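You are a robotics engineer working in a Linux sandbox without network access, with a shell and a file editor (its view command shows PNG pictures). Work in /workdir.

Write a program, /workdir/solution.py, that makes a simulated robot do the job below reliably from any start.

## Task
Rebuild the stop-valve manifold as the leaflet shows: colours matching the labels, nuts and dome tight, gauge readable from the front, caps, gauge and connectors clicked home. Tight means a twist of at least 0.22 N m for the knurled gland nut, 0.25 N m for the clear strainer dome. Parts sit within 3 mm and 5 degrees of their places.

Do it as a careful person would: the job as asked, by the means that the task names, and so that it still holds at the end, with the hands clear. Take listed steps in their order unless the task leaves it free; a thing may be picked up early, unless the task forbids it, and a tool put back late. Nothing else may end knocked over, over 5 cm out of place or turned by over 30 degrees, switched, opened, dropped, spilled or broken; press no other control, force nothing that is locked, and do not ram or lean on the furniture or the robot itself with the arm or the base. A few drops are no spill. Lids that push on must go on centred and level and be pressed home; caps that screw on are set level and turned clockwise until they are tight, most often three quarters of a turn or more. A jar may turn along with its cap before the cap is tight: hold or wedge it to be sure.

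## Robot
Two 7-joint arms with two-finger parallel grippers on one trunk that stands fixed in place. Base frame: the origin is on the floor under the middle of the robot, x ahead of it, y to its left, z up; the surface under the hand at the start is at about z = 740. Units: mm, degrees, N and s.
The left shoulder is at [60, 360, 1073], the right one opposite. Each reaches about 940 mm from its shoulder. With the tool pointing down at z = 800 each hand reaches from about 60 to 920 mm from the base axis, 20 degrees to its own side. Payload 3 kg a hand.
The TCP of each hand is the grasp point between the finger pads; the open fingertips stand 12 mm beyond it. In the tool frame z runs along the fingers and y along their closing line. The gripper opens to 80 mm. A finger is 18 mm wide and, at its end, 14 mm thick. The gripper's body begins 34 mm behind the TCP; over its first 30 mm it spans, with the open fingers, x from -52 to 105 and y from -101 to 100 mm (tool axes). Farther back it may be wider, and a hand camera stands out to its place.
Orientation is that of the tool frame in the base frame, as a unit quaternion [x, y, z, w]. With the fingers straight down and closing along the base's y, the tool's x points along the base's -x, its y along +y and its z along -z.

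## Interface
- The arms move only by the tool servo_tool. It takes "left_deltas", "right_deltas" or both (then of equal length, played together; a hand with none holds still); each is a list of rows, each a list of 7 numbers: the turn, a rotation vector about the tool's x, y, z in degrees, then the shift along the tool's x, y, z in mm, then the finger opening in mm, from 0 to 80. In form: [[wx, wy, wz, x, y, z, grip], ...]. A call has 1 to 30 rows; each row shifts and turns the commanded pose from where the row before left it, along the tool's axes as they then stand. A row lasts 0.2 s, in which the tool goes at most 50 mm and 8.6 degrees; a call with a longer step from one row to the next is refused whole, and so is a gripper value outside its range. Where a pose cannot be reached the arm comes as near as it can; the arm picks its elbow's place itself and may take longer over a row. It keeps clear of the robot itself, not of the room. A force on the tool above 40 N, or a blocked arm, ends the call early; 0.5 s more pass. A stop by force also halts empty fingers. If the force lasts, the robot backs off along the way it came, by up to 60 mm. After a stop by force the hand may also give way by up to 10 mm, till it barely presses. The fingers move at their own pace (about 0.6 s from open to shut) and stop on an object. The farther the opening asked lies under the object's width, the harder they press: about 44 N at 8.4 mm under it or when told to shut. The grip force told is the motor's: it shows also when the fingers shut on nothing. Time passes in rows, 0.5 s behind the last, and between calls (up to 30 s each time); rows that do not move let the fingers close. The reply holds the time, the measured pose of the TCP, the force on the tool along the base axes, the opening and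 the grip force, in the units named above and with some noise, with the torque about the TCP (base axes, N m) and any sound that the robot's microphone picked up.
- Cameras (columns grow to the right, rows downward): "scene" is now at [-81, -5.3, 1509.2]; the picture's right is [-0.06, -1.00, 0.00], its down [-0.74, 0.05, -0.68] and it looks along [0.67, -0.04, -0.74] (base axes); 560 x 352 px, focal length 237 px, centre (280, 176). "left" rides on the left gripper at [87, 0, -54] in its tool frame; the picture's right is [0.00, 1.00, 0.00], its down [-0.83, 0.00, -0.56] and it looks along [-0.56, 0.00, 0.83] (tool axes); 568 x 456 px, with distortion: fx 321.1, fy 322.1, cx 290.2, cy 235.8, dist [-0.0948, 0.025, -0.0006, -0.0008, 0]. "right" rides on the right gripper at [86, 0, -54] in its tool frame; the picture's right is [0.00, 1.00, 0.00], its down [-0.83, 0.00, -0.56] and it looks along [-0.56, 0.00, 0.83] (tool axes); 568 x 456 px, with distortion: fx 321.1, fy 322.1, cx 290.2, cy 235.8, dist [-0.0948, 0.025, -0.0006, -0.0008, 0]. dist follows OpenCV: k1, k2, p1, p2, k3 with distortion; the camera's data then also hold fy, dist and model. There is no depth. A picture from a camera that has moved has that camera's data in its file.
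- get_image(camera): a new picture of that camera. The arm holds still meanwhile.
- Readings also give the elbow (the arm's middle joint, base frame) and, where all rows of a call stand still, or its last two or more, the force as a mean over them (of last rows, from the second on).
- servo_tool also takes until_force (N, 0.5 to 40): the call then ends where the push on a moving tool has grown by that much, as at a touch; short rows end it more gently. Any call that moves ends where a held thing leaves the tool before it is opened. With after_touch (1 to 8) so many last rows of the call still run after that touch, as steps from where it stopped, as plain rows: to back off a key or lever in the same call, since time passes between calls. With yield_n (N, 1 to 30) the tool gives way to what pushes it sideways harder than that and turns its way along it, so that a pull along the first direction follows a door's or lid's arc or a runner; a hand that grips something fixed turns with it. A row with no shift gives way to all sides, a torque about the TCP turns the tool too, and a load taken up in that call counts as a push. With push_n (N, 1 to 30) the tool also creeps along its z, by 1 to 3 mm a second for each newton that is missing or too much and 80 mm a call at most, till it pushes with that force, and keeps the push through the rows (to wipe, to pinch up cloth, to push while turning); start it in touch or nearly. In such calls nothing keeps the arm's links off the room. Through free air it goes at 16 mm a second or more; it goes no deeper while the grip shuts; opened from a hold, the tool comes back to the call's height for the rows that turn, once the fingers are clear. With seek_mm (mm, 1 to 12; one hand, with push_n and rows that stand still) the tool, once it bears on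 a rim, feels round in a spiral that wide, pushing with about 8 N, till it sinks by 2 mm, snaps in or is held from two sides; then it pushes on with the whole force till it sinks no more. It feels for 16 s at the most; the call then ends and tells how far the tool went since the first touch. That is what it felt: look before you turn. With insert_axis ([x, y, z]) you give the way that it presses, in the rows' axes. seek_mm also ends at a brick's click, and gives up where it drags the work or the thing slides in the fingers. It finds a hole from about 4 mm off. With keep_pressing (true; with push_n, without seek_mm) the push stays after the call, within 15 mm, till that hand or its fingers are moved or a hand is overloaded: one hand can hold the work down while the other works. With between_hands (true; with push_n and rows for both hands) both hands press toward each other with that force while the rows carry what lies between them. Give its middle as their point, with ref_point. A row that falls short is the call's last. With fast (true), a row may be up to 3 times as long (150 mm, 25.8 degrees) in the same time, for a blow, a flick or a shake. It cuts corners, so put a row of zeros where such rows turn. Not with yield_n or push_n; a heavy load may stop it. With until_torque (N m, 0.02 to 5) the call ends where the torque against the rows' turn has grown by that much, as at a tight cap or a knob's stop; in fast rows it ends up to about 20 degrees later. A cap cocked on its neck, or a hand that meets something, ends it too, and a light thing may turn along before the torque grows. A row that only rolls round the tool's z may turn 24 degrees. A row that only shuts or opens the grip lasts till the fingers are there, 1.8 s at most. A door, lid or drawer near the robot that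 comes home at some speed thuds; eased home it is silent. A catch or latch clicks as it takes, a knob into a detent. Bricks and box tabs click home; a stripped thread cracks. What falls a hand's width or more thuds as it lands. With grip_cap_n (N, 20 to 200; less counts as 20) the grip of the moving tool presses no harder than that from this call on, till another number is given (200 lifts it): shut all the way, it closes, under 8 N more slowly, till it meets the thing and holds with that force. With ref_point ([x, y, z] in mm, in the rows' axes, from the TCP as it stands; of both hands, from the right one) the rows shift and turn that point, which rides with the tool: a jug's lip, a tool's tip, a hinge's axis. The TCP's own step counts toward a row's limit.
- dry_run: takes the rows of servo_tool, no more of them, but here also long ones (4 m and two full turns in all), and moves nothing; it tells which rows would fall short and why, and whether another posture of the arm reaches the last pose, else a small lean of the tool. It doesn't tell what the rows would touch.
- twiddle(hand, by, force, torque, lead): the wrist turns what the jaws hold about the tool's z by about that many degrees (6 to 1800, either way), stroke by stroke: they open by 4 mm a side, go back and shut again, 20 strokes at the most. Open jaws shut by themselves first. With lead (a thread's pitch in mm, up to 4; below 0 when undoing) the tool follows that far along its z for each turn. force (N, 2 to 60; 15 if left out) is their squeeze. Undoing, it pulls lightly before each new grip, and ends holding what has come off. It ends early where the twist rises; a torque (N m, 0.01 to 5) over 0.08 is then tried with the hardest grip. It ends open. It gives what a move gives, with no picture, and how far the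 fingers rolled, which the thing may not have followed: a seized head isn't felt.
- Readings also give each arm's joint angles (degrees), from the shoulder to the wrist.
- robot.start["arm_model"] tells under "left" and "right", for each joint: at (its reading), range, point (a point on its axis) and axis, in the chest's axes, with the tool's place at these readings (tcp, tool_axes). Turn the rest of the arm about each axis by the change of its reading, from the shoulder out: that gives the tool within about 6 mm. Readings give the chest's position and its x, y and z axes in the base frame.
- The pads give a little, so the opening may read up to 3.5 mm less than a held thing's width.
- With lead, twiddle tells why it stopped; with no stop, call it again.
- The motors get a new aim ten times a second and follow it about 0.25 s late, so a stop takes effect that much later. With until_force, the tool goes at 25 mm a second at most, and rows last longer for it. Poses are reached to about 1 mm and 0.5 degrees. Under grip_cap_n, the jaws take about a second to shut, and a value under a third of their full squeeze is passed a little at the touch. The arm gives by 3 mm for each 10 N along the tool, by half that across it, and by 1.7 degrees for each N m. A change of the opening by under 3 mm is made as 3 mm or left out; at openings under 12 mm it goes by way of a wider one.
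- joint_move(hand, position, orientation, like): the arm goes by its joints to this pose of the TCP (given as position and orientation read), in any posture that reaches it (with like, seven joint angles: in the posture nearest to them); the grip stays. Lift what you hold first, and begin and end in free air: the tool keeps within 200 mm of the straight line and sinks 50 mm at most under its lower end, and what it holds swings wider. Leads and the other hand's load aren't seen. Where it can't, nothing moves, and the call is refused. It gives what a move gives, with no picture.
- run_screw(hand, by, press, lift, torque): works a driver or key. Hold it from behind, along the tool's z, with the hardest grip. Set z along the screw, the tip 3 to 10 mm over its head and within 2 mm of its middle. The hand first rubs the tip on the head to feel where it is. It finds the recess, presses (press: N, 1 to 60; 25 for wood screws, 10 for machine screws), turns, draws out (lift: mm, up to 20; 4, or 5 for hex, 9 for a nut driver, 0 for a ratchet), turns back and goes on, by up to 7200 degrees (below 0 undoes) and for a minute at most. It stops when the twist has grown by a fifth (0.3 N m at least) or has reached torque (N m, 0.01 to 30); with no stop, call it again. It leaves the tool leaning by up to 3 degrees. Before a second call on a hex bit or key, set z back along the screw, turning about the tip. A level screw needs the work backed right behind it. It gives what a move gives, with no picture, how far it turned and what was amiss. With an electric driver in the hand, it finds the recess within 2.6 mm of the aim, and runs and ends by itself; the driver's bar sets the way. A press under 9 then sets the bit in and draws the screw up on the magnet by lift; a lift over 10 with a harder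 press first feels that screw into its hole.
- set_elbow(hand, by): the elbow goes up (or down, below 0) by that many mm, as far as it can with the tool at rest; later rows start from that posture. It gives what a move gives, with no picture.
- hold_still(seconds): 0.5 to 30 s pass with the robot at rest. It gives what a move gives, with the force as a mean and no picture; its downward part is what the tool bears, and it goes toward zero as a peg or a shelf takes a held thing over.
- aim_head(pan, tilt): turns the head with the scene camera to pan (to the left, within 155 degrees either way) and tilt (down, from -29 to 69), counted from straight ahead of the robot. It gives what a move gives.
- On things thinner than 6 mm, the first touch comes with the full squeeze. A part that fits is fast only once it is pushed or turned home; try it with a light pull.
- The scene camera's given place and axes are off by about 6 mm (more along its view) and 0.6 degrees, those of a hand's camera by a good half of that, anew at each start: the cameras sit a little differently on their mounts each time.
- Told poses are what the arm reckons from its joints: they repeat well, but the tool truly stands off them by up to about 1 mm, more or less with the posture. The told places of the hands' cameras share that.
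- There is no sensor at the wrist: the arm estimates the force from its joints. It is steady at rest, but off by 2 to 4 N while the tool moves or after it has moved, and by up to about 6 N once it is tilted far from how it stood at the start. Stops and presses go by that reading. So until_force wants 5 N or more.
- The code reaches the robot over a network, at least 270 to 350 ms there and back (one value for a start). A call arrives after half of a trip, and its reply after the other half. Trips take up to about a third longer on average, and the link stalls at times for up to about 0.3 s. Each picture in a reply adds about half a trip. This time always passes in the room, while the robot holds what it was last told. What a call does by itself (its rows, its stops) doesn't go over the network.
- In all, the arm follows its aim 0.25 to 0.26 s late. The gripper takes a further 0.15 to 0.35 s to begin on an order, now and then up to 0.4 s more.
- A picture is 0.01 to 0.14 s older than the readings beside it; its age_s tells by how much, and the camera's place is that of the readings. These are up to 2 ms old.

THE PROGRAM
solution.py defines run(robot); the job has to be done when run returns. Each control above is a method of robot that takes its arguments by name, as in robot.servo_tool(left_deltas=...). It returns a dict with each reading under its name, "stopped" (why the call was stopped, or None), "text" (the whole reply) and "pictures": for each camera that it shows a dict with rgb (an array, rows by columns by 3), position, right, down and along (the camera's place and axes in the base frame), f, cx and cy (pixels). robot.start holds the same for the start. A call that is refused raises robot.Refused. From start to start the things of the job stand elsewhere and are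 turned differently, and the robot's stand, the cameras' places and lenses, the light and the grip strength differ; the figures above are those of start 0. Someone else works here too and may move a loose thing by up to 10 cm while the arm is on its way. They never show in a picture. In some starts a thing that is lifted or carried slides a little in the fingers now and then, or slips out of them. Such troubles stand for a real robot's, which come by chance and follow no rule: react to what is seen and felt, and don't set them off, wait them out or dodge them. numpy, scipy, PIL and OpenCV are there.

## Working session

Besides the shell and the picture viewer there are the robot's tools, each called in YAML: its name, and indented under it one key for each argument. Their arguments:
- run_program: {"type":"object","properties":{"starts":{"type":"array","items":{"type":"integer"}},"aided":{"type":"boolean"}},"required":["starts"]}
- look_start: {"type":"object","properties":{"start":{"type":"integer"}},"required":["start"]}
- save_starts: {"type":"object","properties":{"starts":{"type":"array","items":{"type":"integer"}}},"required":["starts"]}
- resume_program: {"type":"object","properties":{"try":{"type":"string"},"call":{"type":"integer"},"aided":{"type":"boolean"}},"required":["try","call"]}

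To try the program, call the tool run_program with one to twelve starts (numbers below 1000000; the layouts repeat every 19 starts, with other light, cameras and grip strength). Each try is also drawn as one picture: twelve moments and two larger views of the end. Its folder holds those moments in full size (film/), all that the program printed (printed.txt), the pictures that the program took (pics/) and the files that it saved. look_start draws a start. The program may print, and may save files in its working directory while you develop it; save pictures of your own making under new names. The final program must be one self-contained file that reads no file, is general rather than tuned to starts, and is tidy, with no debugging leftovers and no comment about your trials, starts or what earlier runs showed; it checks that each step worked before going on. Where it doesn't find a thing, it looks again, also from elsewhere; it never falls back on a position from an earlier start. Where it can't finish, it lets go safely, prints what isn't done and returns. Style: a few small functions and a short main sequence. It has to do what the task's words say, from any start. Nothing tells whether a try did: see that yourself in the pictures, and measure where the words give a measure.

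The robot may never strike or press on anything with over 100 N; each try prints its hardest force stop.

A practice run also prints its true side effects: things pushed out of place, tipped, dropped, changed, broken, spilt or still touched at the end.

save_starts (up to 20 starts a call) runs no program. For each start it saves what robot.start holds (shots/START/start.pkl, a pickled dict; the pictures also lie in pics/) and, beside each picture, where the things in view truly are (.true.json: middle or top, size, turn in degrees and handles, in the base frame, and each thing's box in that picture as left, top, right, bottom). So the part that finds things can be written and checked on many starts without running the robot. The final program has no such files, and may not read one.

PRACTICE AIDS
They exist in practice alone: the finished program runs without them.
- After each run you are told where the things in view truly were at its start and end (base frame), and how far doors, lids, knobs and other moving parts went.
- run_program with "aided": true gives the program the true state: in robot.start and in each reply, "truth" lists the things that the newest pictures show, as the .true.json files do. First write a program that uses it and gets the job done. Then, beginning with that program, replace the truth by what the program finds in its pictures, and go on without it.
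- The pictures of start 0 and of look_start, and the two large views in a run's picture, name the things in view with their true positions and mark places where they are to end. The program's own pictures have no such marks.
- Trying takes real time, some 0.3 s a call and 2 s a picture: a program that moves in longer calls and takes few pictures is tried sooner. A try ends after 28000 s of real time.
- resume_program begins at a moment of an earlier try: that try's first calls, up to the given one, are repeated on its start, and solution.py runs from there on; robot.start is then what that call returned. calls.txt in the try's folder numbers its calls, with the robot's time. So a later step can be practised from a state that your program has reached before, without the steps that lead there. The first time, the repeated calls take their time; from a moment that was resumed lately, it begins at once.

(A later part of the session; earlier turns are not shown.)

```bash
cd /workdir && wc -l src/*.py && cat src/a_head.py src/b_view.py src/c_shapes.py
```

```text
   99 src/a_head.py
  162 src/b_view.py
  183 src/c_shapes.py
  102 src/d_match.py
   50 src/d_search.py
   87 src/e_room.py
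  203 src/f_arm.py
  175 src/g_plan.py
  160 src/h_bench.py
  242 src/i_job.py
 1463 total
"""Rebuilds the stop-valve manifold: finds the parts with the hand cameras and fits them in the leaflet's order."""
import itertools
from dataclasses import dataclass, field, replace
from functools import cache, cached_property, lru_cache

import cv2
import numpy as np
from numpy.linalg import norm
from scipy import ndimage
from scipy.optimize import least_squares
from scipy.spatial.transform import Rotation

TABLE = 740.0
UP = np.array([0.0, 0.0, 1.0])
MOUNT_PLACE = np.array([86.8, 0.0, -53.6])
MOUNT_TURN = Rotation.from_euler("xyz", [-34.27, 0, 90], degrees=True).as_matrix()
AREA = (260, 1100, -600, 600)
CELL = 2.0


def unit(v):
    return v / (norm(v, axis=-1, keepdims=True) + 1e-12)


def turn(vector):
    """The matrix of a rotation vector in degrees."""
    return Rotation.from_rotvec(vector, degrees=True).as_matrix()


def heading(vector):
    return np.degrees(np.arctan2(vector[1], vector[0]))


def wrap(angle, period=360):
    return (angle + period / 2) % period - period / 2


def attitude(yaw, tilt):
    """The tool pointing down, tilted so that its camera sinks, then turned about the vertical."""
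    (cy, ct), (sy, st) = np.cos(np.radians([yaw, tilt])), np.sin(np.radians([yaw, tilt]))
    return np.array([[-cy * ct, -sy, cy * st], [-sy * ct, cy, sy * st], [-st, 0, -ct]])


def sample(image, pixels):
    """Bilinear samples of an image at an array of pixel positions."""
    flat = pixels.reshape(-1, 2).astype(np.float32)
    flat = np.resize(flat, (-(-len(flat) // 512), 512, 2))
    values = cv2.remap(image, flat, None, cv2.INTER_LINEAR, borderMode=cv2.BORDER_REPLICATE)
    return values.reshape(-1, *image.shape[2:])[:pixels.size // 2].reshape(pixels.shape[:-1] + image.shape[2:])


def ground(area, cell, height):
    """The middles of a level grid's cells; rows run along x."""
    x, y = (np.arange(low + cell / 2, high, cell) for low, high in (area[:2], area[2:]))
    return np.stack(np.broadcast_arrays(x[:, None], y, height), -1)


def box(low, high, spacing):
    """Points on the faces of a box."""
    axes = [np.linspace(a, b, int(np.ceil(abs(b - a) / spacing)) + 1) for a, b in zip(low, high)]
    points = np.stack(np.meshgrid(*axes), -1).reshape(-1, 3)
    return points[np.any((points == low) | (points == high), 1)]


@dataclass
class Pose:
    pos: np.ndarray
    rot: np.ndarray = field(default_factory=lambda: np.eye(3))

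    @property
    def lean(self):
        return np.degrees(np.arccos(np.clip(self.rot[2, 2], -1, 1)))

    def apply(self, points):
        return self.pos + np.asarray(points, float) @ self.rot.T

    def local(self, points):
        return (points - self.pos) @ self.rot

    def outer(self, pose):
        """A pose given in this one's axes, in the base frame."""
        return Pose(self.apply(pose.pos), self.rot @ pose.rot)

    def inner(self, pose):
        """A pose given in the base frame, in this one's axes."""
        return Pose(self.local(pose.pos), self.rot.T @ pose.rot)

    def shifted(self, shift):
        return Pose(self.pos + shift, self.rot)

    def moved(self, step, pivot):
        """Turned by the rotation vector step[3:] about one of its own points, and shifted by step[:3]."""
        rot = turn(step[3:]) @ self.rot
        return Pose(self.apply(pivot) + step[:3] - rot @ pivot, rot)

    def plumbed(self):
        """With its axis, which is nearly upright, made wholly so."""
        return Pose(self.pos, turn(np.degrees(np.cross(self.rot[:, 2], UP))) @ self.rot)


# ---------------------------------------------------------------- cameras

def tones_of(balanced):
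    """Brightness and two colour differences of a picture that is balanced against white paper."""
    mix = np.float32([[0.25, 0.3, 0.15], [1, -1, 0], [0.4, 0.5, -0.9]])
    return cv2.GaussianBlur(cv2.transform(balanced, mix), (0, 0), 0.8)


def edges_of(tones, mask):
    """Edge strength, up to 1, along the doubled angle of the edge's normal."""
    across, down = (cv2.Sobel(tones, -1, *order, scale=1 / 8) for order in ((1, 0), (0, 1)))
    xx, yy, xy = (np.einsum("ijk,ijk->ij", a, b) for a, b in ((across, across), (down, down), (across, down)))
    gain = mask / (xx + yy + (0.004 + 0.025 * tones[..., 0]) ** 2)
    return cv2.merge([(xx - yy) * gain, 2 * xy * gain])


def shades_of(balanced):
    red, green, blue = cv2.split(cv2.GaussianBlur(balanced, (0, 0), 1.0) + 0.04)
    return np.log(cv2.merge([red / green, blue / green, (red + green + blue) / 3]))


def likeness(shades, colour):
    """How much shades look like a colour, from 0 to 1."""
    means, spreads = np.float32(COLOURS[colour]).reshape(2, 3)
    return np.exp(np.square(shades - means) @ (-0.5 / spreads ** 2))


class View:
    """A hand camera's picture with the tool's pose; the mount (shift, turn) corrects the camera's seat."""

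    def __init__(self, picture, tool, gap, mount, white, hidden=()):
        self.picture, self.rgb, self.tool, self.gap = picture, picture["rgb"], tool, gap
        self.white, self.hidden = white, hidden
        self.focal = np.array([picture["f"], picture["fy"]])
        self.centre = np.array([picture["cx"], picture["cy"]])
        self.dist = np.asarray(picture["dist"], float)
        self.seat(mount)

    def seat(self, mount):
        self.mount = mount
        self.pos = self.tool.apply(MOUNT_PLACE + mount[:3])
        self.rot = self.tool.rot @ MOUNT_TURN @ turn(mount[3:])

    def without(self, points):
        """The same view with what the points enclose masked out."""
        return View(self.picture, self.tool, self.gap, self.mount, self.white, [points])

    def project(self, points):
        local = (points - self.pos) @ self.rot
        flat = np.clip(local[..., :2] / np.maximum(local[..., 2:], 1.0), -3, 3)
        square = np.sum(flat * flat, -1, keepdims=True)
        k1, k2, p1, p2, _ = self.dist
        gain = 1 + k1 * square + k2 * square ** 2 + 2 * (flat @ [p2, p1])[..., None]
        return (flat * gain + square * [p2, p1]) * self.focal + self.centre

    def faces(self, points):
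        return unit(points - self.pos) @ self.rot[:, 2] > 0.6

    def bearings(self, pixels):
        """Unit rays through pixels, in the camera's axes."""
        flat = cv2.undistortPoints(((pixels - self.centre) / self.focal)[:, None], np.eye(3), self.dist)[:, 0]
        return unit(np.c_[flat, np.ones(len(flat))])

    @cached_property
    def tones(self):
        return tones_of(np.float32(self.rgb / self.white))

    @cached_property
    def edges(self):
        return edges_of(self.tones, self.mask)

    @cached_property
    def shades(self):
        return shades_of(np.float32(self.rgb / self.white))

    @cached_property
    def masked(self):
        return np.uint8(np.dstack([self.rgb * self.mask[..., None], 255 * self.mask]))

    @cached_property
    def mask(self):
        """Where the picture shows the room and not the fingers."""
        mask = np.zeros(self.rgb.shape[:2], np.float32)
        mask[3:-3, 3:-3] = 1
        sections = [(11, 0, 14), (-6, 0, 15), (-6, 8, 15), (-23, 15, 27), (-24, 13, 28), (-36, 13, 28)]
        fingers = [self.tool.apply([(x, side * (self.gap / 2 + y), z) for z, *span in pair for y in span for x in (-10, 10)])
                   for side in (1, -1) for pair in zip(sections, sections[1:])]
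        for points in (*fingers, *self.hidden):
            cv2.fillConvexPoly(mask, cv2.convexHull(self.project(points).astype(np.int32)), 0)
        return cv2.erode(mask, np.ones((5, 5)))


def match_views(views):
    """Feature matches between all pairs of views, as (view indices, view indices, rays, rays)."""
    sift = cv2.SIFT_create(1200, contrastThreshold=0.015, enable_precise_upscale=True)
    found = [sift.detectAndCompute(cv2.cvtColor(v.rgb, cv2.COLOR_RGB2GRAY), v.mask.astype(np.uint8))
             for v in views]
    rays = [v.bearings(np.array([p.pt for p in points])) for v, (points, _) in zip(views, found)]
    matches = []
    for i, j in itertools.combinations(range(len(views)), 2):
        good = [a for a, b in cv2.BFMatcher().knnMatch(found[i][1], found[j][1], k=2) if a.distance < 0.7 * b.distance]
        matches += [(i, j, rays[i][m.queryIdx], rays[j][m.trainIdx]) for m in good[:80] if len(good) > 12]
    return [np.array(column) for column in zip(*matches)]


def pad_shift(views, mount):
    """The camera's shift on its mount, from the edges of the open finger pads in the mean picture."""
    view = views[0]
    grey = cv2.GaussianBlur(np.sqrt(np.mean([v.rgb for v in views], (0, 3)), dtype=np.float32), (0, 0), 0.7)
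    lines = [((9, 49.3, -3.5), (9, 49.3, 8), (0, 1, 0)), ((6, 48.55, -5.5), (-7, 48.55, -5.5), (0, 1, 0)),
             ((-9, 48, -5.44), (-9, 43, -5.44), (0, 0, -1)), ((9, 43, 9.27), (9, 48, 9.27), (0, 0, 1))]
    lines = np.concatenate([lines, np.multiply(lines, [1, -1, 1])]) @ view.tool.rot.T
    ends = view.tool.pos + lines[:, :2]

    def pixels(shift):
        view.seat(np.r_[shift, mount[3:]])
        return view.project(np.linspace(ends[:, 0], ends[:, 1], 8))

    shift = np.zeros(3)
    for reach in (32, 14, 6, 3):
        spots = pixels(shift)
        normal = unit(spots[-1] - spots[0])[:, ::-1] * [1, -1]
        normal *= np.sign(np.sum(normal * (view.project(ends[:, 0] + lines[:, 2]) - spots[0]), 1, keepdims=True))
        steps = np.arange(-reach, reach + 0.1, 0.25)
        profile = sample(grey, spots[:, :, None] + normal[:, None] * steps[:, None]).mean(0)
        rise = np.gradient(profile, axis=1)
        weight = np.maximum(rise - 0.6 * rise.max(1, keepdims=True), 1e-9)
        goal = spots + normal * (weight @ steps / weight.sum(1))[:, None]
        shift = least_squares(lambda s: np.sum((pixels(s) - goal) * normal, -1).ravel(), shift, loss="soft_l1").x
    return shift


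def calibrate(views):
    """The mount of the camera that took the views: its turn from their parallax, its shift from the fingers."""
    first, second, rays, other_rays = match_views(views)

    def misses(mount):
        for view in views:
            view.seat(mount)
        pos, rot = np.array([v.pos for v in views]), np.array([v.rot for v in views])
        a, b = np.einsum("nij,nj->ni", rot[first], rays), np.einsum("nij,nj->ni", rot[second], other_rays)
        base = unit(pos[second] - pos[first])
        spread = np.hypot(norm(np.cross(base, a), axis=1), norm(np.cross(base, b), axis=1))
        return views[0].focal[0] * np.sum(np.cross(a, b) * base, 1) / spread

    mount = np.zeros(6)
    for scale in (2.0, 0.3):
        mount[:3] = pad_shift(views, mount)
        mount[3:] = least_squares(lambda t: misses(np.r_[mount[:3], t]), mount[3:], loss="cauchy", f_scale=scale).x
    mount[:3] = pad_shift(views, mount)
    for view in views:
        view.seat(mount)
    return mount


def paper_white(views):
    """The colour of the bright, plain things in the views."""
    pixels = np.concatenate([view.rgb[::4, ::4][view.mask[::4, ::4] > 0] for view in views])
    low, high = np.percentile(pixels.min(1), [90, 98])
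    return pixels[(pixels.min(1) >= low) & (pixels.min(1) <= high)].mean(0)


# ---------------------------------------------------------------- shapes

# colour: log(red/green), log(blue/green), log brightness against white paper; then their spreads
COLOURS = {
    "red": (1.02, -0.1, -1.15, 0.28, 0.14, 0.6), "blue": (-0.35, 0.59, -1.05, 0.16, 0.14, 0.6),
    "green": (-0.6, -0.52, -1.25, 0.2, 0.15, 0.6), "orange": (0.72, -0.68, -1.0, 0.1, 0.14, 0.5),
    "brass": (0.23, -0.82, -0.82, 0.1, 0.22, 0.6), "black": (0.04, 0.0, -1.47, 0.08, 0.08, 0.32),
    "steel": (0.05, -0.03, -0.95, 0.1, 0.12, 0.55), "white": (0.0, 0.0, -0.35, 0.06, 0.07, 0.45),
    "clear": (-0.2, 0.15, -0.68, 0.1, 0.08, 0.5), "sheen": (-0.2, 0.15, -0.55, 0.08, 0.07, 0.5),
    "dark": (0.1, -0.1, -2.1, 0.3, 0.3, 0.55),
}


@dataclass(frozen=True)
class Ring:
    """A tube about an upright axis through (x, y). A body is a tuple of them; those not drawn only hide others."""
    bottom: float
    top: float
    outer: float
    inner: float
    colour: str
    x: float = 0.0
    y: float = 0.0
    lobes: float = 0.0
    drawn: bool = True

    def at(self, angles, radius, z):
        if radius == self.outer:
            radius = radius - self.lobes * np.cos(8 * angles)
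        return np.stack(np.broadcast_arrays(self.x + radius * np.cos(angles), self.y + radius * np.sin(angles), z), -1)

    def holds(self, points):
        x, y = points[..., 0] - self.x, points[..., 1] - self.y
        radius = np.hypot(x, y)
        outer = self.outer - self.lobes * np.cos(8 * np.arctan2(y, x)) if self.lobes else self.outer
        return ((radius < outer - 0.1) & (radius >= self.inner * 1.01)
                & (points[..., 2] > self.bottom + 0.05) & (points[..., 2] < self.top - 0.05))


def in_sight(body, points, eye):
    """Which points of a body the eye sees past the body itself."""
    path = points[:, None] + unit(eye - points)[:, None] * np.geomspace(0.8, 90, 30)[:, None]
    return ~np.any([ring.holds(path).any(1) for ring in body], 0)


def outline(body, eye):
    """Points and directions of the edges at which the eye sees past a body's rings, in the body's axes."""
    points, tangents = [], []
    for ring in (ring for ring in body if ring.drawn):
        spots, ways = [], []
        for radius, z in itertools.product({ring.outer, ring.inner} - {0}, (ring.bottom, ring.top)):
            angles = np.linspace(0, 2 * np.pi, 8 * int(2 + radius / 4), endpoint=False)
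            spots.append(ring.at(angles, radius, z))
            ways.append(ring.at(angles + 0.02, radius, z) - ring.at(angles - 0.02, radius, z))
        towards = eye[:2] - (ring.x, ring.y)
        if norm(towards) > 2 * ring.outer:
            for side in (1, -1):
                angle = np.arctan2(towards[1], towards[0]) + side * np.arccos(ring.outer / norm(towards))
                spots.append(ring.at(angle, ring.outer, np.arange(ring.bottom + 1.5, ring.top - 1, 2.5)))
                ways.append(np.tile(UP, (len(spots[-1]), 1)))
        spots, ways = np.concatenate(spots), np.concatenate(ways)
        beyond = spots + 1.2 * unit(spots - eye)
        crease = np.any([other.holds(beyond) for other in body if other.colour == ring.colour], 0)
        points.append(spots[~crease])
        tangents.append(ways[~crease])
    points, tangents = np.concatenate(points), unit(np.concatenate(tangents))
    seen = in_sight(body, points, eye)
    return points[seen], tangents[seen]


def skin(body, eye):
    """For each colour of a body, points well within the faces that the eye sees."""
    patches = {}
    angles = np.arange(12) * np.pi / 6
    for ring in (ring for ring in body if ring.drawn):
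        radii = (ring.outer + ring.inner) / 2, max(ring.outer - 2, (ring.outer + ring.inner) / 2)
        points = [ring.at(angles, radius - 0.01, z) for radius in radii for z in (ring.bottom, ring.top)]
        facing = [np.full(12, abs(unit(eye)[2]) > 0.3)] * 4
        for z in np.arange(ring.bottom + 4, ring.top - 2, 6):
            points.append(ring.at(angles, ring.outer, z))
            facing.append(np.c_[np.cos(angles), np.sin(angles)] @ unit(eye)[:2] > 0.35)
        points = np.concatenate(points)[np.concatenate(facing)]
        patches.setdefault(ring.colour, []).append(points[in_sight(body, points, eye)])
    return {colour: np.concatenate(points) for colour, points in patches.items() if sum(map(len, points))}


@cache
def shell(body, spacing):
    """Points all over the outside of a body."""
    points = []
    for ring in body:
        angles = np.linspace(0, 2 * np.pi, int(7 * ring.outer / spacing) + 4)
        points += [ring.at(angles, ring.outer, z) for z in np.arange(ring.bottom, ring.top, spacing)]
        points += [ring.at(angles, radius, z) for radius in np.arange(ring.outer, ring.inner, -spacing)
                   for z in (ring.bottom, ring.top)]
    return np.concatenate(points)


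# ---------------------------------------------------------------- the parts and the manifold

@dataclass(frozen=True)
class Kind:
    """A kind of part. Heights count from its foot, that of the seat from the table."""
    name: str
    body: tuple
    grips: tuple            # height of the pads' middle, and the part's width there
    seat: float             # where its foot ends up
    travel: float = 0.0     # the last stretch, over which it is screwed or pressed home
    screws: bool = False
    push: float = 0.0       # the force that presses it home
    period: float = 0.0     # the turn after which it looks the same, if it is not round
    wall: float = 0.0       # the radius at which it is taken, if by its wall
    reversible: bool = False

    @property
    def height(self):
        return self.body[-1].top

    @property
    def middle(self):
        return np.array([0, 0, self.height / 2])

    @property
    def tall(self):
        return self.height > 40


def cartridge(colour):
    body = (Ring(0.8, 20.3, 9.8, 0, colour), Ring(20.3, 35, 6.8, 0, colour), Ring(35, 45.6, 4.9, 0, "brass"),
            Ring(45.6, 53.6, 3.4, 0, "brass"))
    return Kind(f"{colour} cartridge", body, ((33, 14), (46, 10)), 46)


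def cap(colour):
    body = Ring(0.6, 9, 9.3, 3.8, colour), Ring(9, 12.9, 9.3, 0, colour)
    return Kind(f"{colour} cap", body, ((12, 19),), 92.5, travel=2, push=22)


NUT = Kind("gland nut", (Ring(0.8, 12, 18.5, 14.5, "brass"), Ring(12, 14.8, 18.5, 7.3, "brass")),
           ((13, 38),), 55, travel=5, screws=True)
WHEEL = Kind("handwheel", (Ring(1.5, 10.7, 21, 4.9, "black", lobes=0.7),), ((11, 44),), 80, period=45, reversible=True)
SEAL = Kind("sealing ring", (Ring(0.1, 7.9, 25.9, 19.7, "orange"),), ((12.5, 7),), 46,
            travel=15, push=8, wall=22.8, reversible=True)
STRAINER = Kind("strainer", (Ring(0, 0.2, 9.7, 0, "dark"), Ring(1, 55, 12.7, 0, "steel"), Ring(55.8, 56, 9.7, 0, "dark")),
                ((45, 26),), 46, reversible=True)
DOME = Kind("dome", (Ring(0.8, 16.1, 25.6, 23.6, "clear"), Ring(16.2, 16.5, 25.7, 23.6, "sheen"),
                     Ring(1, 49.5, 23.4, 0, "dark", drawn=False), Ring(50, 50.3, 19.6, 0, "sheen"),
                     Ring(16.6, 53, 23.7, 23.5, "clear")), ((40, 47.5), (29, 47.5)), 54, travel=6, screws=True)
GAUGE = Kind("gauge", (Ring(0.5, 14, 6, 0, "brass"), Ring(14, 24, 8.5, 0, "brass"), Ring(24, 41.6, 19.7, 0, "steel"),
                       Ring(41.6, 42.4, 18.1, 0, "white")), ((36, 40), (42, 40)), 32, travel=5, push=28, period=360)
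CONNECTOR = Kind("connector", (Ring(0.5, 14.7, 7.4, 2.7, "white"), Ring(14.7, 26.9, 11.4, 2.7, "white"),
                               Ring(26.9, 48.8, 5.5, 2.7, "white")), ((41, 12),), 24, travel=9.5, push=28)

# The manifold's axes start on the table under its first valve: x away from the labels, y toward the strainer.
VALVES = [(0, y) for y in (0, -66, -132)]
OUTLETS = [(-58, y) for _, y in VALVES]
BOWL, SOCKET = (0, 130), (0, 63)
PORTS = (*(Ring(46, 65, 14.2, 10.4, "brass", *port) for port in VALVES),
         *(Ring(14, 37, 12.5, 8, "brass", *port) for port in OUTLETS),
         Ring(46, 65, 19.2, 13.7, "brass", *BOWL), Ring(34, 45.5, 14, 6.5, "brass", *SOCKET))
PLATE = (-97, -175, 0), (38, 175, 8)
CASTING = np.concatenate([box(*PLATE, 1.4), box((-18, -154, 8), (18, 160, 46), 1.4), box((-11, 160, 8), (11, 178, 40), 1.4),
                          *(box((x, y - 9, 8), (0, y + 9, 30), 1.4) for x, y in OUTLETS),
                          shell((Ring(8, 46, 28, 0, "brass", *BOWL),), 1.4)])


def leaflet(colours):
    """The parts and their ports in the leaflet's order, given the colours of the three labels."""
    return [*zip(map(cartridge, colours), VALVES), *((NUT, port) for port in VALVES),
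            *((WHEEL, port) for port in VALVES), *zip(map(cap, colours), VALVES),
            (SEAL, BOWL), (STRAINER, BOWL), (DOME, BOWL), (GAUGE, SOCKET), *((CONNECTOR, port) for port in OUTLETS)]


def seated(kind, port):
    """A part's body on its seat, in the manifold's axes."""
    return tuple(replace(ring, bottom=ring.bottom + kind.seat, top=ring.top + kind.seat, x=port[0], y=port[1])
                 for ring in kind.body)


def hiding(body):
    return tuple(replace(ring, drawn=False) for ring in body)
```

```bash
cd /workdir && cat src/i_job.py
```

```text
# ---------------------------------------------------------------- handling a part

def pick(bench, part, grasp):
    """Comes down on a part, checking its place on the way, and takes it."""
    arm, space, views = grasp.arm, bench.space(), []
    bench.park(arm)
    part.lost = True
    arm.travel(raised(grasp.station(part), 110), space)
    arm.grip(grasp.opening)
    for rise in (110, 42, 0):
        if views:
            arm.move(raised(grasp.station(part), rise), 12 if rise else 4, until_force=9)
        views.append(arm.look())
        seen, _ = part.observed(views, 6.5 if rise > 100 else 1.5)
        if rate(views[-1:], seen.visible, seen.pose)[0] > bench.SEEN:
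            part.pose = seen.pose
        elif rise:
            raise Trouble("it is not where it was seen")
    arm.grip(0)
    if abs(arm.gap + 1.1 - grasp.width) > 2.5:
        raise Trouble("the fingers missed it")
    held = arm.tool.inner(part.pose)
    arm.load, arm.grasp, part.searches = part, grasp, 0
    arm.held = held.shifted((0, -grasp.wall - held.apply(grasp.height * UP)[1], 0))


def in_hand(kind, held, view):
    """The pose of a held part to the tool, corrected if the view shows that it has slid."""
    pose, slides = view.tool.outer(held), np.arange(-12, 3.1, 0.5)[:, None] * UP
    x, y, z = view.tool.rot.T
    ways = np.array([np.r_[3 * x, 0, 0, 0], np.r_[3 * z, 0, 0, 0], np.r_[0, 0, 0, 4 * y]])
    slid = refine([view], kind.body, pose.shifted(slides[rate([view], kind.body, pose, slides).argmax()]), ways, (5, 3, 2))
    better = rate([view], kind.body, slid)[0] > max(Bench.SEEN, 1.25 * rate([view], kind.body, pose)[0])
    return view.tool.inner(slid) if better else held


def set_down(bench, arm):
    """Puts the held part on a clearing, upright if the wrist can do that."""
    part, space = arm.load, bench.space()
    _, station = cheapest(restings(arm.grasp, part.kind, arm.held, bench.clearings(part), space))
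    if station is None:
        raise Trouble("there is no room to put it down")
    arm.travel(raised(station, 20), space)
    arm.go(raised(station, -2.5), 1.5, until_force=6)
    arm.withdraw()
    if part.pose.lean < 4:
        part.pose, part.lost = Pose(np.r_[part.pose.pos[:2], TABLE], part.pose.plumbed().rot), False


def line_up(bench, arm, port):
    """Brings the held part just over its port by sight. Returns the station that would seat it."""
    kind, space = arm.load.kind, bench.space()
    clear = bench.mouth(port) - kind.seat
    _, yaw = seating(arm.grasp, kind, arm.held, bench.seat(kind, port), space)
    if yaw is None:
        raise Trouble("the hand cannot bring it to its port")
    station = holding(arm.held, bench.seat(kind, port).pos, yaw)
    arm.travel(raised(station, clear + 70), space)
    views = [arm.look()]
    arm.move(raised(station, clear + 28), 20, until_force=12)
    views.append(arm.look())
    arm.held = in_hand(kind, arm.held, views[-1])
    if not bench.sight(port, [view.without(view.tool.outer(arm.held).apply(shell(kind.body, 6))) for view in views]):
        bench.shifted = True
        raise Trouble("the manifold is not where it was seen")
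    seat = bench.seat(kind, port)
    spin = heading(tool_at(station).outer(arm.held).rot[:, 0]) - heading(seat.rot[:, 0])
    station = holding(arm.held, seat.pos, yaw - (wrap(spin, kind.period) if kind.period else 0))
    for rise in (14, 5):
        arm.move(raised(station, clear + rise), 6)
    return station


def insert(bench, arm, port):
    """Lowers the held part into its port, feeling for the hole where it meets the rim, and presses it if need be."""
    kind = arm.load.kind
    for _ in range(2):
        station = line_up(bench, arm, port)
        arm.clicked = False
        arm.sink(station, 6)
        for first in (True, False):
            if arm.station[2] - station[2] > kind.travel + 2.5 or kind.wall and first:
                arm.servo([arm.STILL] * 5, push_n=10, seek_mm=4, insert_axis=(-arm.tool.rot[2]).tolist())
        if arm.station[2] - station[2] < kind.travel + 3.5 or arm.clicked:
            if kind.push and not (kind.wall or arm.clicked):
                arm.sink(np.r_[arm.station[:2], station[2:]], kind.push)
            return
    raise Trouble("it does not go into its port")


def screw(bench, arm, kind, port):
    """Turns a nut or the dome on, stroke by stroke, till it is tight."""
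    height, width = kind.grips[0]
    point = bench.seat(kind, port).pos + (height + 4.5) * UP
    start = np.r_[point, arm.middle_yaw(point) + 120, 0]
    turned = stops = 0
    while turned < 1700 and stops < (2 if turned > 1000 else 4):
        arm.grip(width + 10)
        arm.roll(start[3])
        arm.move(start, 5, within=1.5, until_force=12)
        arm.grip(0)
        if abs(arm.gap + 1.1 - width) > 2.5:
            raise Trouble("the fingers do not hold it")
        stops = stops + 1 if arm.roll(start[3] - 240, lead=2, until_torque=0.4) else 0
        turned += start[3] - arm.station[3]


def press(bench, arm, part, port):
    """Presses a part home from above: the ring with parted fingers, all else with shut ones."""
    kind, space = part.kind, bench.space(part)
    opening = max(0, 2 * kind.wall - 1.5)
    top = bench.seat(kind, port).pos + (kind.height + 12) * UP
    stations = [np.r_[top, yaw, 0] for yaw in arm.yaws(top)]
    _, station = cheapest((arm.strain(s, opening, space) + abs(s[3] - arm.station[3]) / 200, s) for s in stations)
    arm.travel(raised(station, kind.travel + 20), space)
    arm.grip(opening)
    arm.move(raised(station, kind.travel + 8), 6)
    arm.sink(station, kind.push + 4)


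def secure(bench, arm, part, port):
    """Makes a part fast that sits on its port, lets go and looks where it is."""
    kind = part.kind
    if kind.screws:
        screw(bench, arm, kind, port)
    elif kind.push and not arm.clicked:
        arm.withdraw()
        press(bench, arm, part, port)
    arm.withdraw()
    pose = bench.seen_on(kind, port, [arm.look()])
    part.fast = kind.screws or bool(kind.push) and (arm.clicked or bool(pose))
    part.pose, part.lost = pose or bench.seat(kind, port), not (pose or part.fast)


def secure_again(bench, part, port):
    """Comes down on a part that sits on its port but is not home, and makes it fast."""
    height, width = part.kind.grips[0]
    point = bench.seat(part.kind, port).pos + (height + 40) * UP
    arm = max(bench.arms, key=lambda arm: arm.slack(np.r_[point, arm.middle_yaw(point), 0]))
    bench.park(arm)
    arm.travel(np.r_[point, arm.middle_yaw(point), 0], bench.space())
    arm.grip(width + 10)
    arm.clicked, part.lost = False, not part.fast
    secure(bench, arm, part, port)


# ---------------------------------------------------------------- the job

def free_hands(bench):
    """Puts down what a hand still holds after a trouble, and brings the arms back into a good posture."""
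    for arm in bench.arms:
        if arm.load:
            set_down(bench, arm)
        arm.release()
        if arm.twisted:
            bench.park()
            arm.untwist()


def take_stock(bench, kind, port):
    """Looks again for the manifold if it has moved, and for the lost parts of a kind."""
    if bench.shifted:
        bench.park()
        bench.find_manifold(Focus(sum(bench.sweep().values(), [])))
    for part in bench.loose:
        if part.kind == kind and part.lost and part.searches < 3:
            bench.search(part, port)


def advance(bench, kind, port):
    """Makes one move toward filling a port. Returns the part once it is home."""
    for part in bench.known():
        if part.kind == kind and bench.rise(part, port) < (np.inf if part.fast else kind.travel + 3):
            if bench.rise(part, port) < 3 and (part.fast or not kind.travel):
                return part
            return secure_again(bench, part, port)
    chosen = plan(bench, kind, port)
    if not chosen:
        doubtful = [part for part in bench.loose if part.kind == kind and not part.fast and part.searches < 3]
        for part in doubtful:
            part.lost = True
        raise (Trouble if doubtful else Stuck)("none is seen where a hand can take it")
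    part, grasp, direct = chosen
    pick(bench, part, grasp)
    if not direct:
        return set_down(bench, grasp.arm)
    insert(bench, grasp.arm, port)
    return secure(bench, grasp.arm, part, port)


def fit(bench, kind, port):
    """Does one step of the leaflet, recovering from troubles; returns whether its part is home."""
    for _ in range(14):
        try:
            free_hands(bench)
            take_stock(bench, kind, port)
            part = advance(bench, kind, port)
        except Trouble as trouble:
            print(f"{kind.name}: {trouble}")
            if isinstance(trouble, Stuck):
                break
            continue
        if part:
            bench.loose.remove(part)
            bench.fitted += seated(kind, port)
            return True
    return False


def get_bearings(bench):
    """Surveys the bench, from other places too if need be; returns whether the manifold was found."""
    for rows in ((410, 700), (470, 650)):
        try:
            bench.survey(bench.sweep(*rows))
            return True
        except Trouble as trouble:
            print(trouble)
    return False


def stand_clear(bench):
    for _ in range(3):
        try:
            free_hands(bench)
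            return bench.park()
        except Trouble as trouble:
            print(trouble)


def run(robot):
    bench = Bench(robot)
    if not get_bearings(bench):
        print("Not done: the whole job")
        return
    unfinished = set()
    for kind, port in bench.steps:
        if port in unfinished or not fit(bench, kind, port):
            unfinished.add(port)
            print(f"Not done: {kind.name}")
    stand_clear(bench)
```

```bash
cd /workdir && cat src/h_bench.py
```

```text
# ---------------------------------------------------------------- what is known of the bench

class Bench:
    SEEN = 0.2  # the rating from which a thing counts as seen

    def __init__(self, robot):
        self.arms = Arm(robot, "left"), Arm(robot, "right")
        self.loose, self.fitted, self.scenery = [], (), painted([])
        self.manifold, self.shifted = None, False

    def sweep(self, near=410, far=700):
        """Pictures of the whole bench from above, in two rows by each hand."""
        views = {}
        for arm in self.arms:
            arm.move(raised(arm.station, max(0, 1030 - arm.station[2])), within=8)
            arm.move(arm.rest, within=8)
        for arm in self.arms:
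            arm.grip(80)
            views[arm] = []
            for x, y in [(near, y) for y in range(350, -1, -70)] + [(far, y) for y in range(0, 351, 70)]:
                arm.move(np.array([x, arm.side * y, 1030, 0, 0]), within=4)
                views[arm].append(arm.look())
            arm.move(arm.rest, within=8)
        return views

    def survey(self, by_arm):
        """Seats the cameras, then finds the manifold, its labels, the parts and the heights of all else."""
        for arm, views in by_arm.items():
            arm.mount, arm.white = calibrate(views), paper_white(views)
            for view in views:
                view.white = arm.white
        focus = Focus(sum(by_arm.values(), []))
        self.find_manifold(focus)
        self.steps = leaflet(read_labels(focus.views, self.manifold))
        kinds = [kind for kind, _ in self.steps]
        for kind in dict.fromkeys(kinds):
            found = self.find(kind, focus, [standing(kind)], kinds.count(kind))
            self.loose += found + [Part(kind, self.manifold, lost=True) for _ in range(kinds.count(kind) - len(found))]
        self.chart(relief(focus.views))

    def chart(self, heights):
        """Keeps the heights of what is neither manifold nor part, and where the table is bare."""
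        self.bare = np.abs(heights - TABLE) < 6
        heights = heights[tuple(ndimage.distance_transform_edt(heights == 0, return_distances=False, return_indices=True))]
        heights[cv2.dilate(painted([self.manifold.apply(CASTING)]), disc(6)) > 0] = 0
        for part in self.known():
            near = cv2.dilate(painted([part.points()]), disc(16)) > 0
            heights[near] = np.minimum(heights[near], TABLE + 21 * part.racked)
        self.scenery = heights * (heights > TABLE + 10)

    def known(self):
        return [part for part in self.loose if not part.lost]

    def space(self, without=None):
        clouds = [self.manifold.apply(points) for points in (CASTING, shell(PORTS + self.fitted, 1.4))]
        return Space(painted(clouds + [part.points() for part in self.known() if part is not without]), self.scenery)

    def clearings(self, part):
        """Three spots of bare table within both arms' reach, the roomiest first."""
        room = CELL * ndimage.distance_transform_edt(self.space(part).heights == 0)
        firm = ndimage.uniform_filter(self.bare.astype(float), 25) > 0.9
        spots = ground((380, 560, -140, 140), 20, TABLE).reshape(-1, 3)
        worth = np.minimum(room[cells_of(spots)], 100) * firm[cells_of(spots)] - norm(spots - part.middle, axis=1) / 30
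        chosen = []
        for spot in spots[np.argsort(-worth)[:np.sum(worth > 0.5 * worth.max())]]:
            chosen += [spot] * all(norm(spot - other) >= 80 for other in chosen)
        return chosen[:3]

    def park(self, but=None):
        for arm in self.arms:
            if arm is not but and norm(arm.station - arm.rest) > 10:
                arm.travel(arm.rest, self.space())

    # ------------------------------------------------------------ the manifold

    def seat(self, kind, port):
        return self.manifold.outer(Pose(np.array([*port, kind.seat])))

    def rise(self, part, port):
        """How far a part sits above its seat; infinite if it is not on the port."""
        offset = self.seat(part.kind, port).local(part.pose.pos)
        return offset[2] if norm(offset[:2]) < 5 and part.pose.lean < 6 else np.inf

    def mouth(self, port):
        """The height of what stands highest on a port."""
        return max(ring.top for ring in PORTS + self.fitted if (ring.x, ring.y) == port)

    def find_manifold(self, focus):
        body, ways = PORTS + self.fitted, freedoms((8, 8, 2), (0, 0, 3))
        poses = focus.proposals(body, [Pose(TABLE * UP, turn([0, 0, yaw])) for yaw in range(-24, 25, 3)], 3)
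        pose, rating = max((settle(best_views(focus.views, pose.pos), body, pose, ways) for pose in poses),
                           key=lambda pair: pair[1])
        if rating < 1.5 * self.SEEN:
            raise Trouble("the manifold was not found")
        self.manifold, self.shifted = pose, False

    def sight(self, port, views, cover=()):
        """Corrects the manifold's pose from near views of a port; returns whether it was seen."""
        body = tuple(replace(ring, drawn=ring.drawn and np.hypot(ring.x - port[0], ring.y - port[1]) < 100)
                     for ring in PORTS + self.fitted) + hiding(cover)
        pose, rating = settle(views, body, self.manifold, freedoms((5, 5, 2 * (len(views) > 1)), (0, 0, 0.7)), 6.5)
        if rating > self.SEEN:
            self.manifold = pose
        return rating > self.SEEN

    def seen_on(self, kind, port, views):
        """The pose in which views show a part on its port, or None."""
        body, rises = seated(kind, port), np.arange(-3, 25, 0.5)
        self.sight(port, views, body)
        ratings = rate(views, body + hiding(PORTS + self.fitted), self.manifold, rises[:, None] * UP)
        return self.seat(kind, port).shifted(rises[ratings.argmax()] * UP) if ratings.max() > 1.4 * self.SEEN else None

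    # ------------------------------------------------------------ finding parts

    def find(self, kind, focus, groups, count):
        """Up to so many parts of a kind that rest on something and are not within a known thing."""
        found, space = [], self.space()
        for poses in groups:
            for pose in focus.proposals(Part(kind, poses[0]).visible, poses, count + (7 if len(groups) == 1 else 3)):
                part = Part(kind, pose)
                part, rating = part.observed(best_views(focus.views, part.middle), reaches=(5, 3, 2, 1.5))
                points = part.points()
                heights, cells = points[:, 2], cells_of(points)
                buried = np.mean((heights < np.maximum(space.things[cells], TABLE) - 4)[heights < part.middle[2]])
                if rating > self.SEEN and buried < 0.4 and np.min(heights - np.maximum(space.heights[cells], TABLE)) < 12:
                    found.append((rating, part))
        return [part for _, part in sorted(found, key=lambda pair: -pair[0])[:count]]

    def look_round(self, point):
        """Views of a point from several sides."""
        space, views = self.space(), []
        arm = max(self.arms, key=lambda arm: (len(arm.viewpoints(point, space)), arm.side * point[1]))
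        self.park(arm)
        for station in arm.viewpoints(point, space):
            arm.travel(station, space)
            arm.grip(80)
            views.append(arm.look())
        return views

    def find_near(self, kind, port, point):
        """The pose of a part that lies round a point or on its port there, or None."""
        views = self.look_round(np.r_[point[:2], TABLE + 15])
        if len(views) < 2:
            return None
        pose = self.seen_on(kind, port, views) if norm((self.seat(kind, port).pos - point)[:2]) < 60 else None
        area = np.repeat(np.round(point[:2]), 2) + (-160, 160, -160, 160)
        return pose or next((part.pose for part in self.find(kind, Focus(views, area), fallen(kind), 1)), None)

    def search(self, part, port):
        """Looks for a lost part round where it was last, then all over the bench."""
        part.searches += 1
        pose = self.find_near(part.kind, port, part.middle)
        if not pose:
            self.park()
            for guess in self.find(part.kind, Focus(sum(self.sweep().values(), [])), fallen(part.kind), 1):
                pose = self.find_near(part.kind, port, guess.middle) or guess.pose
        if pose:
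            part.pose, part.lost = pose, False
```

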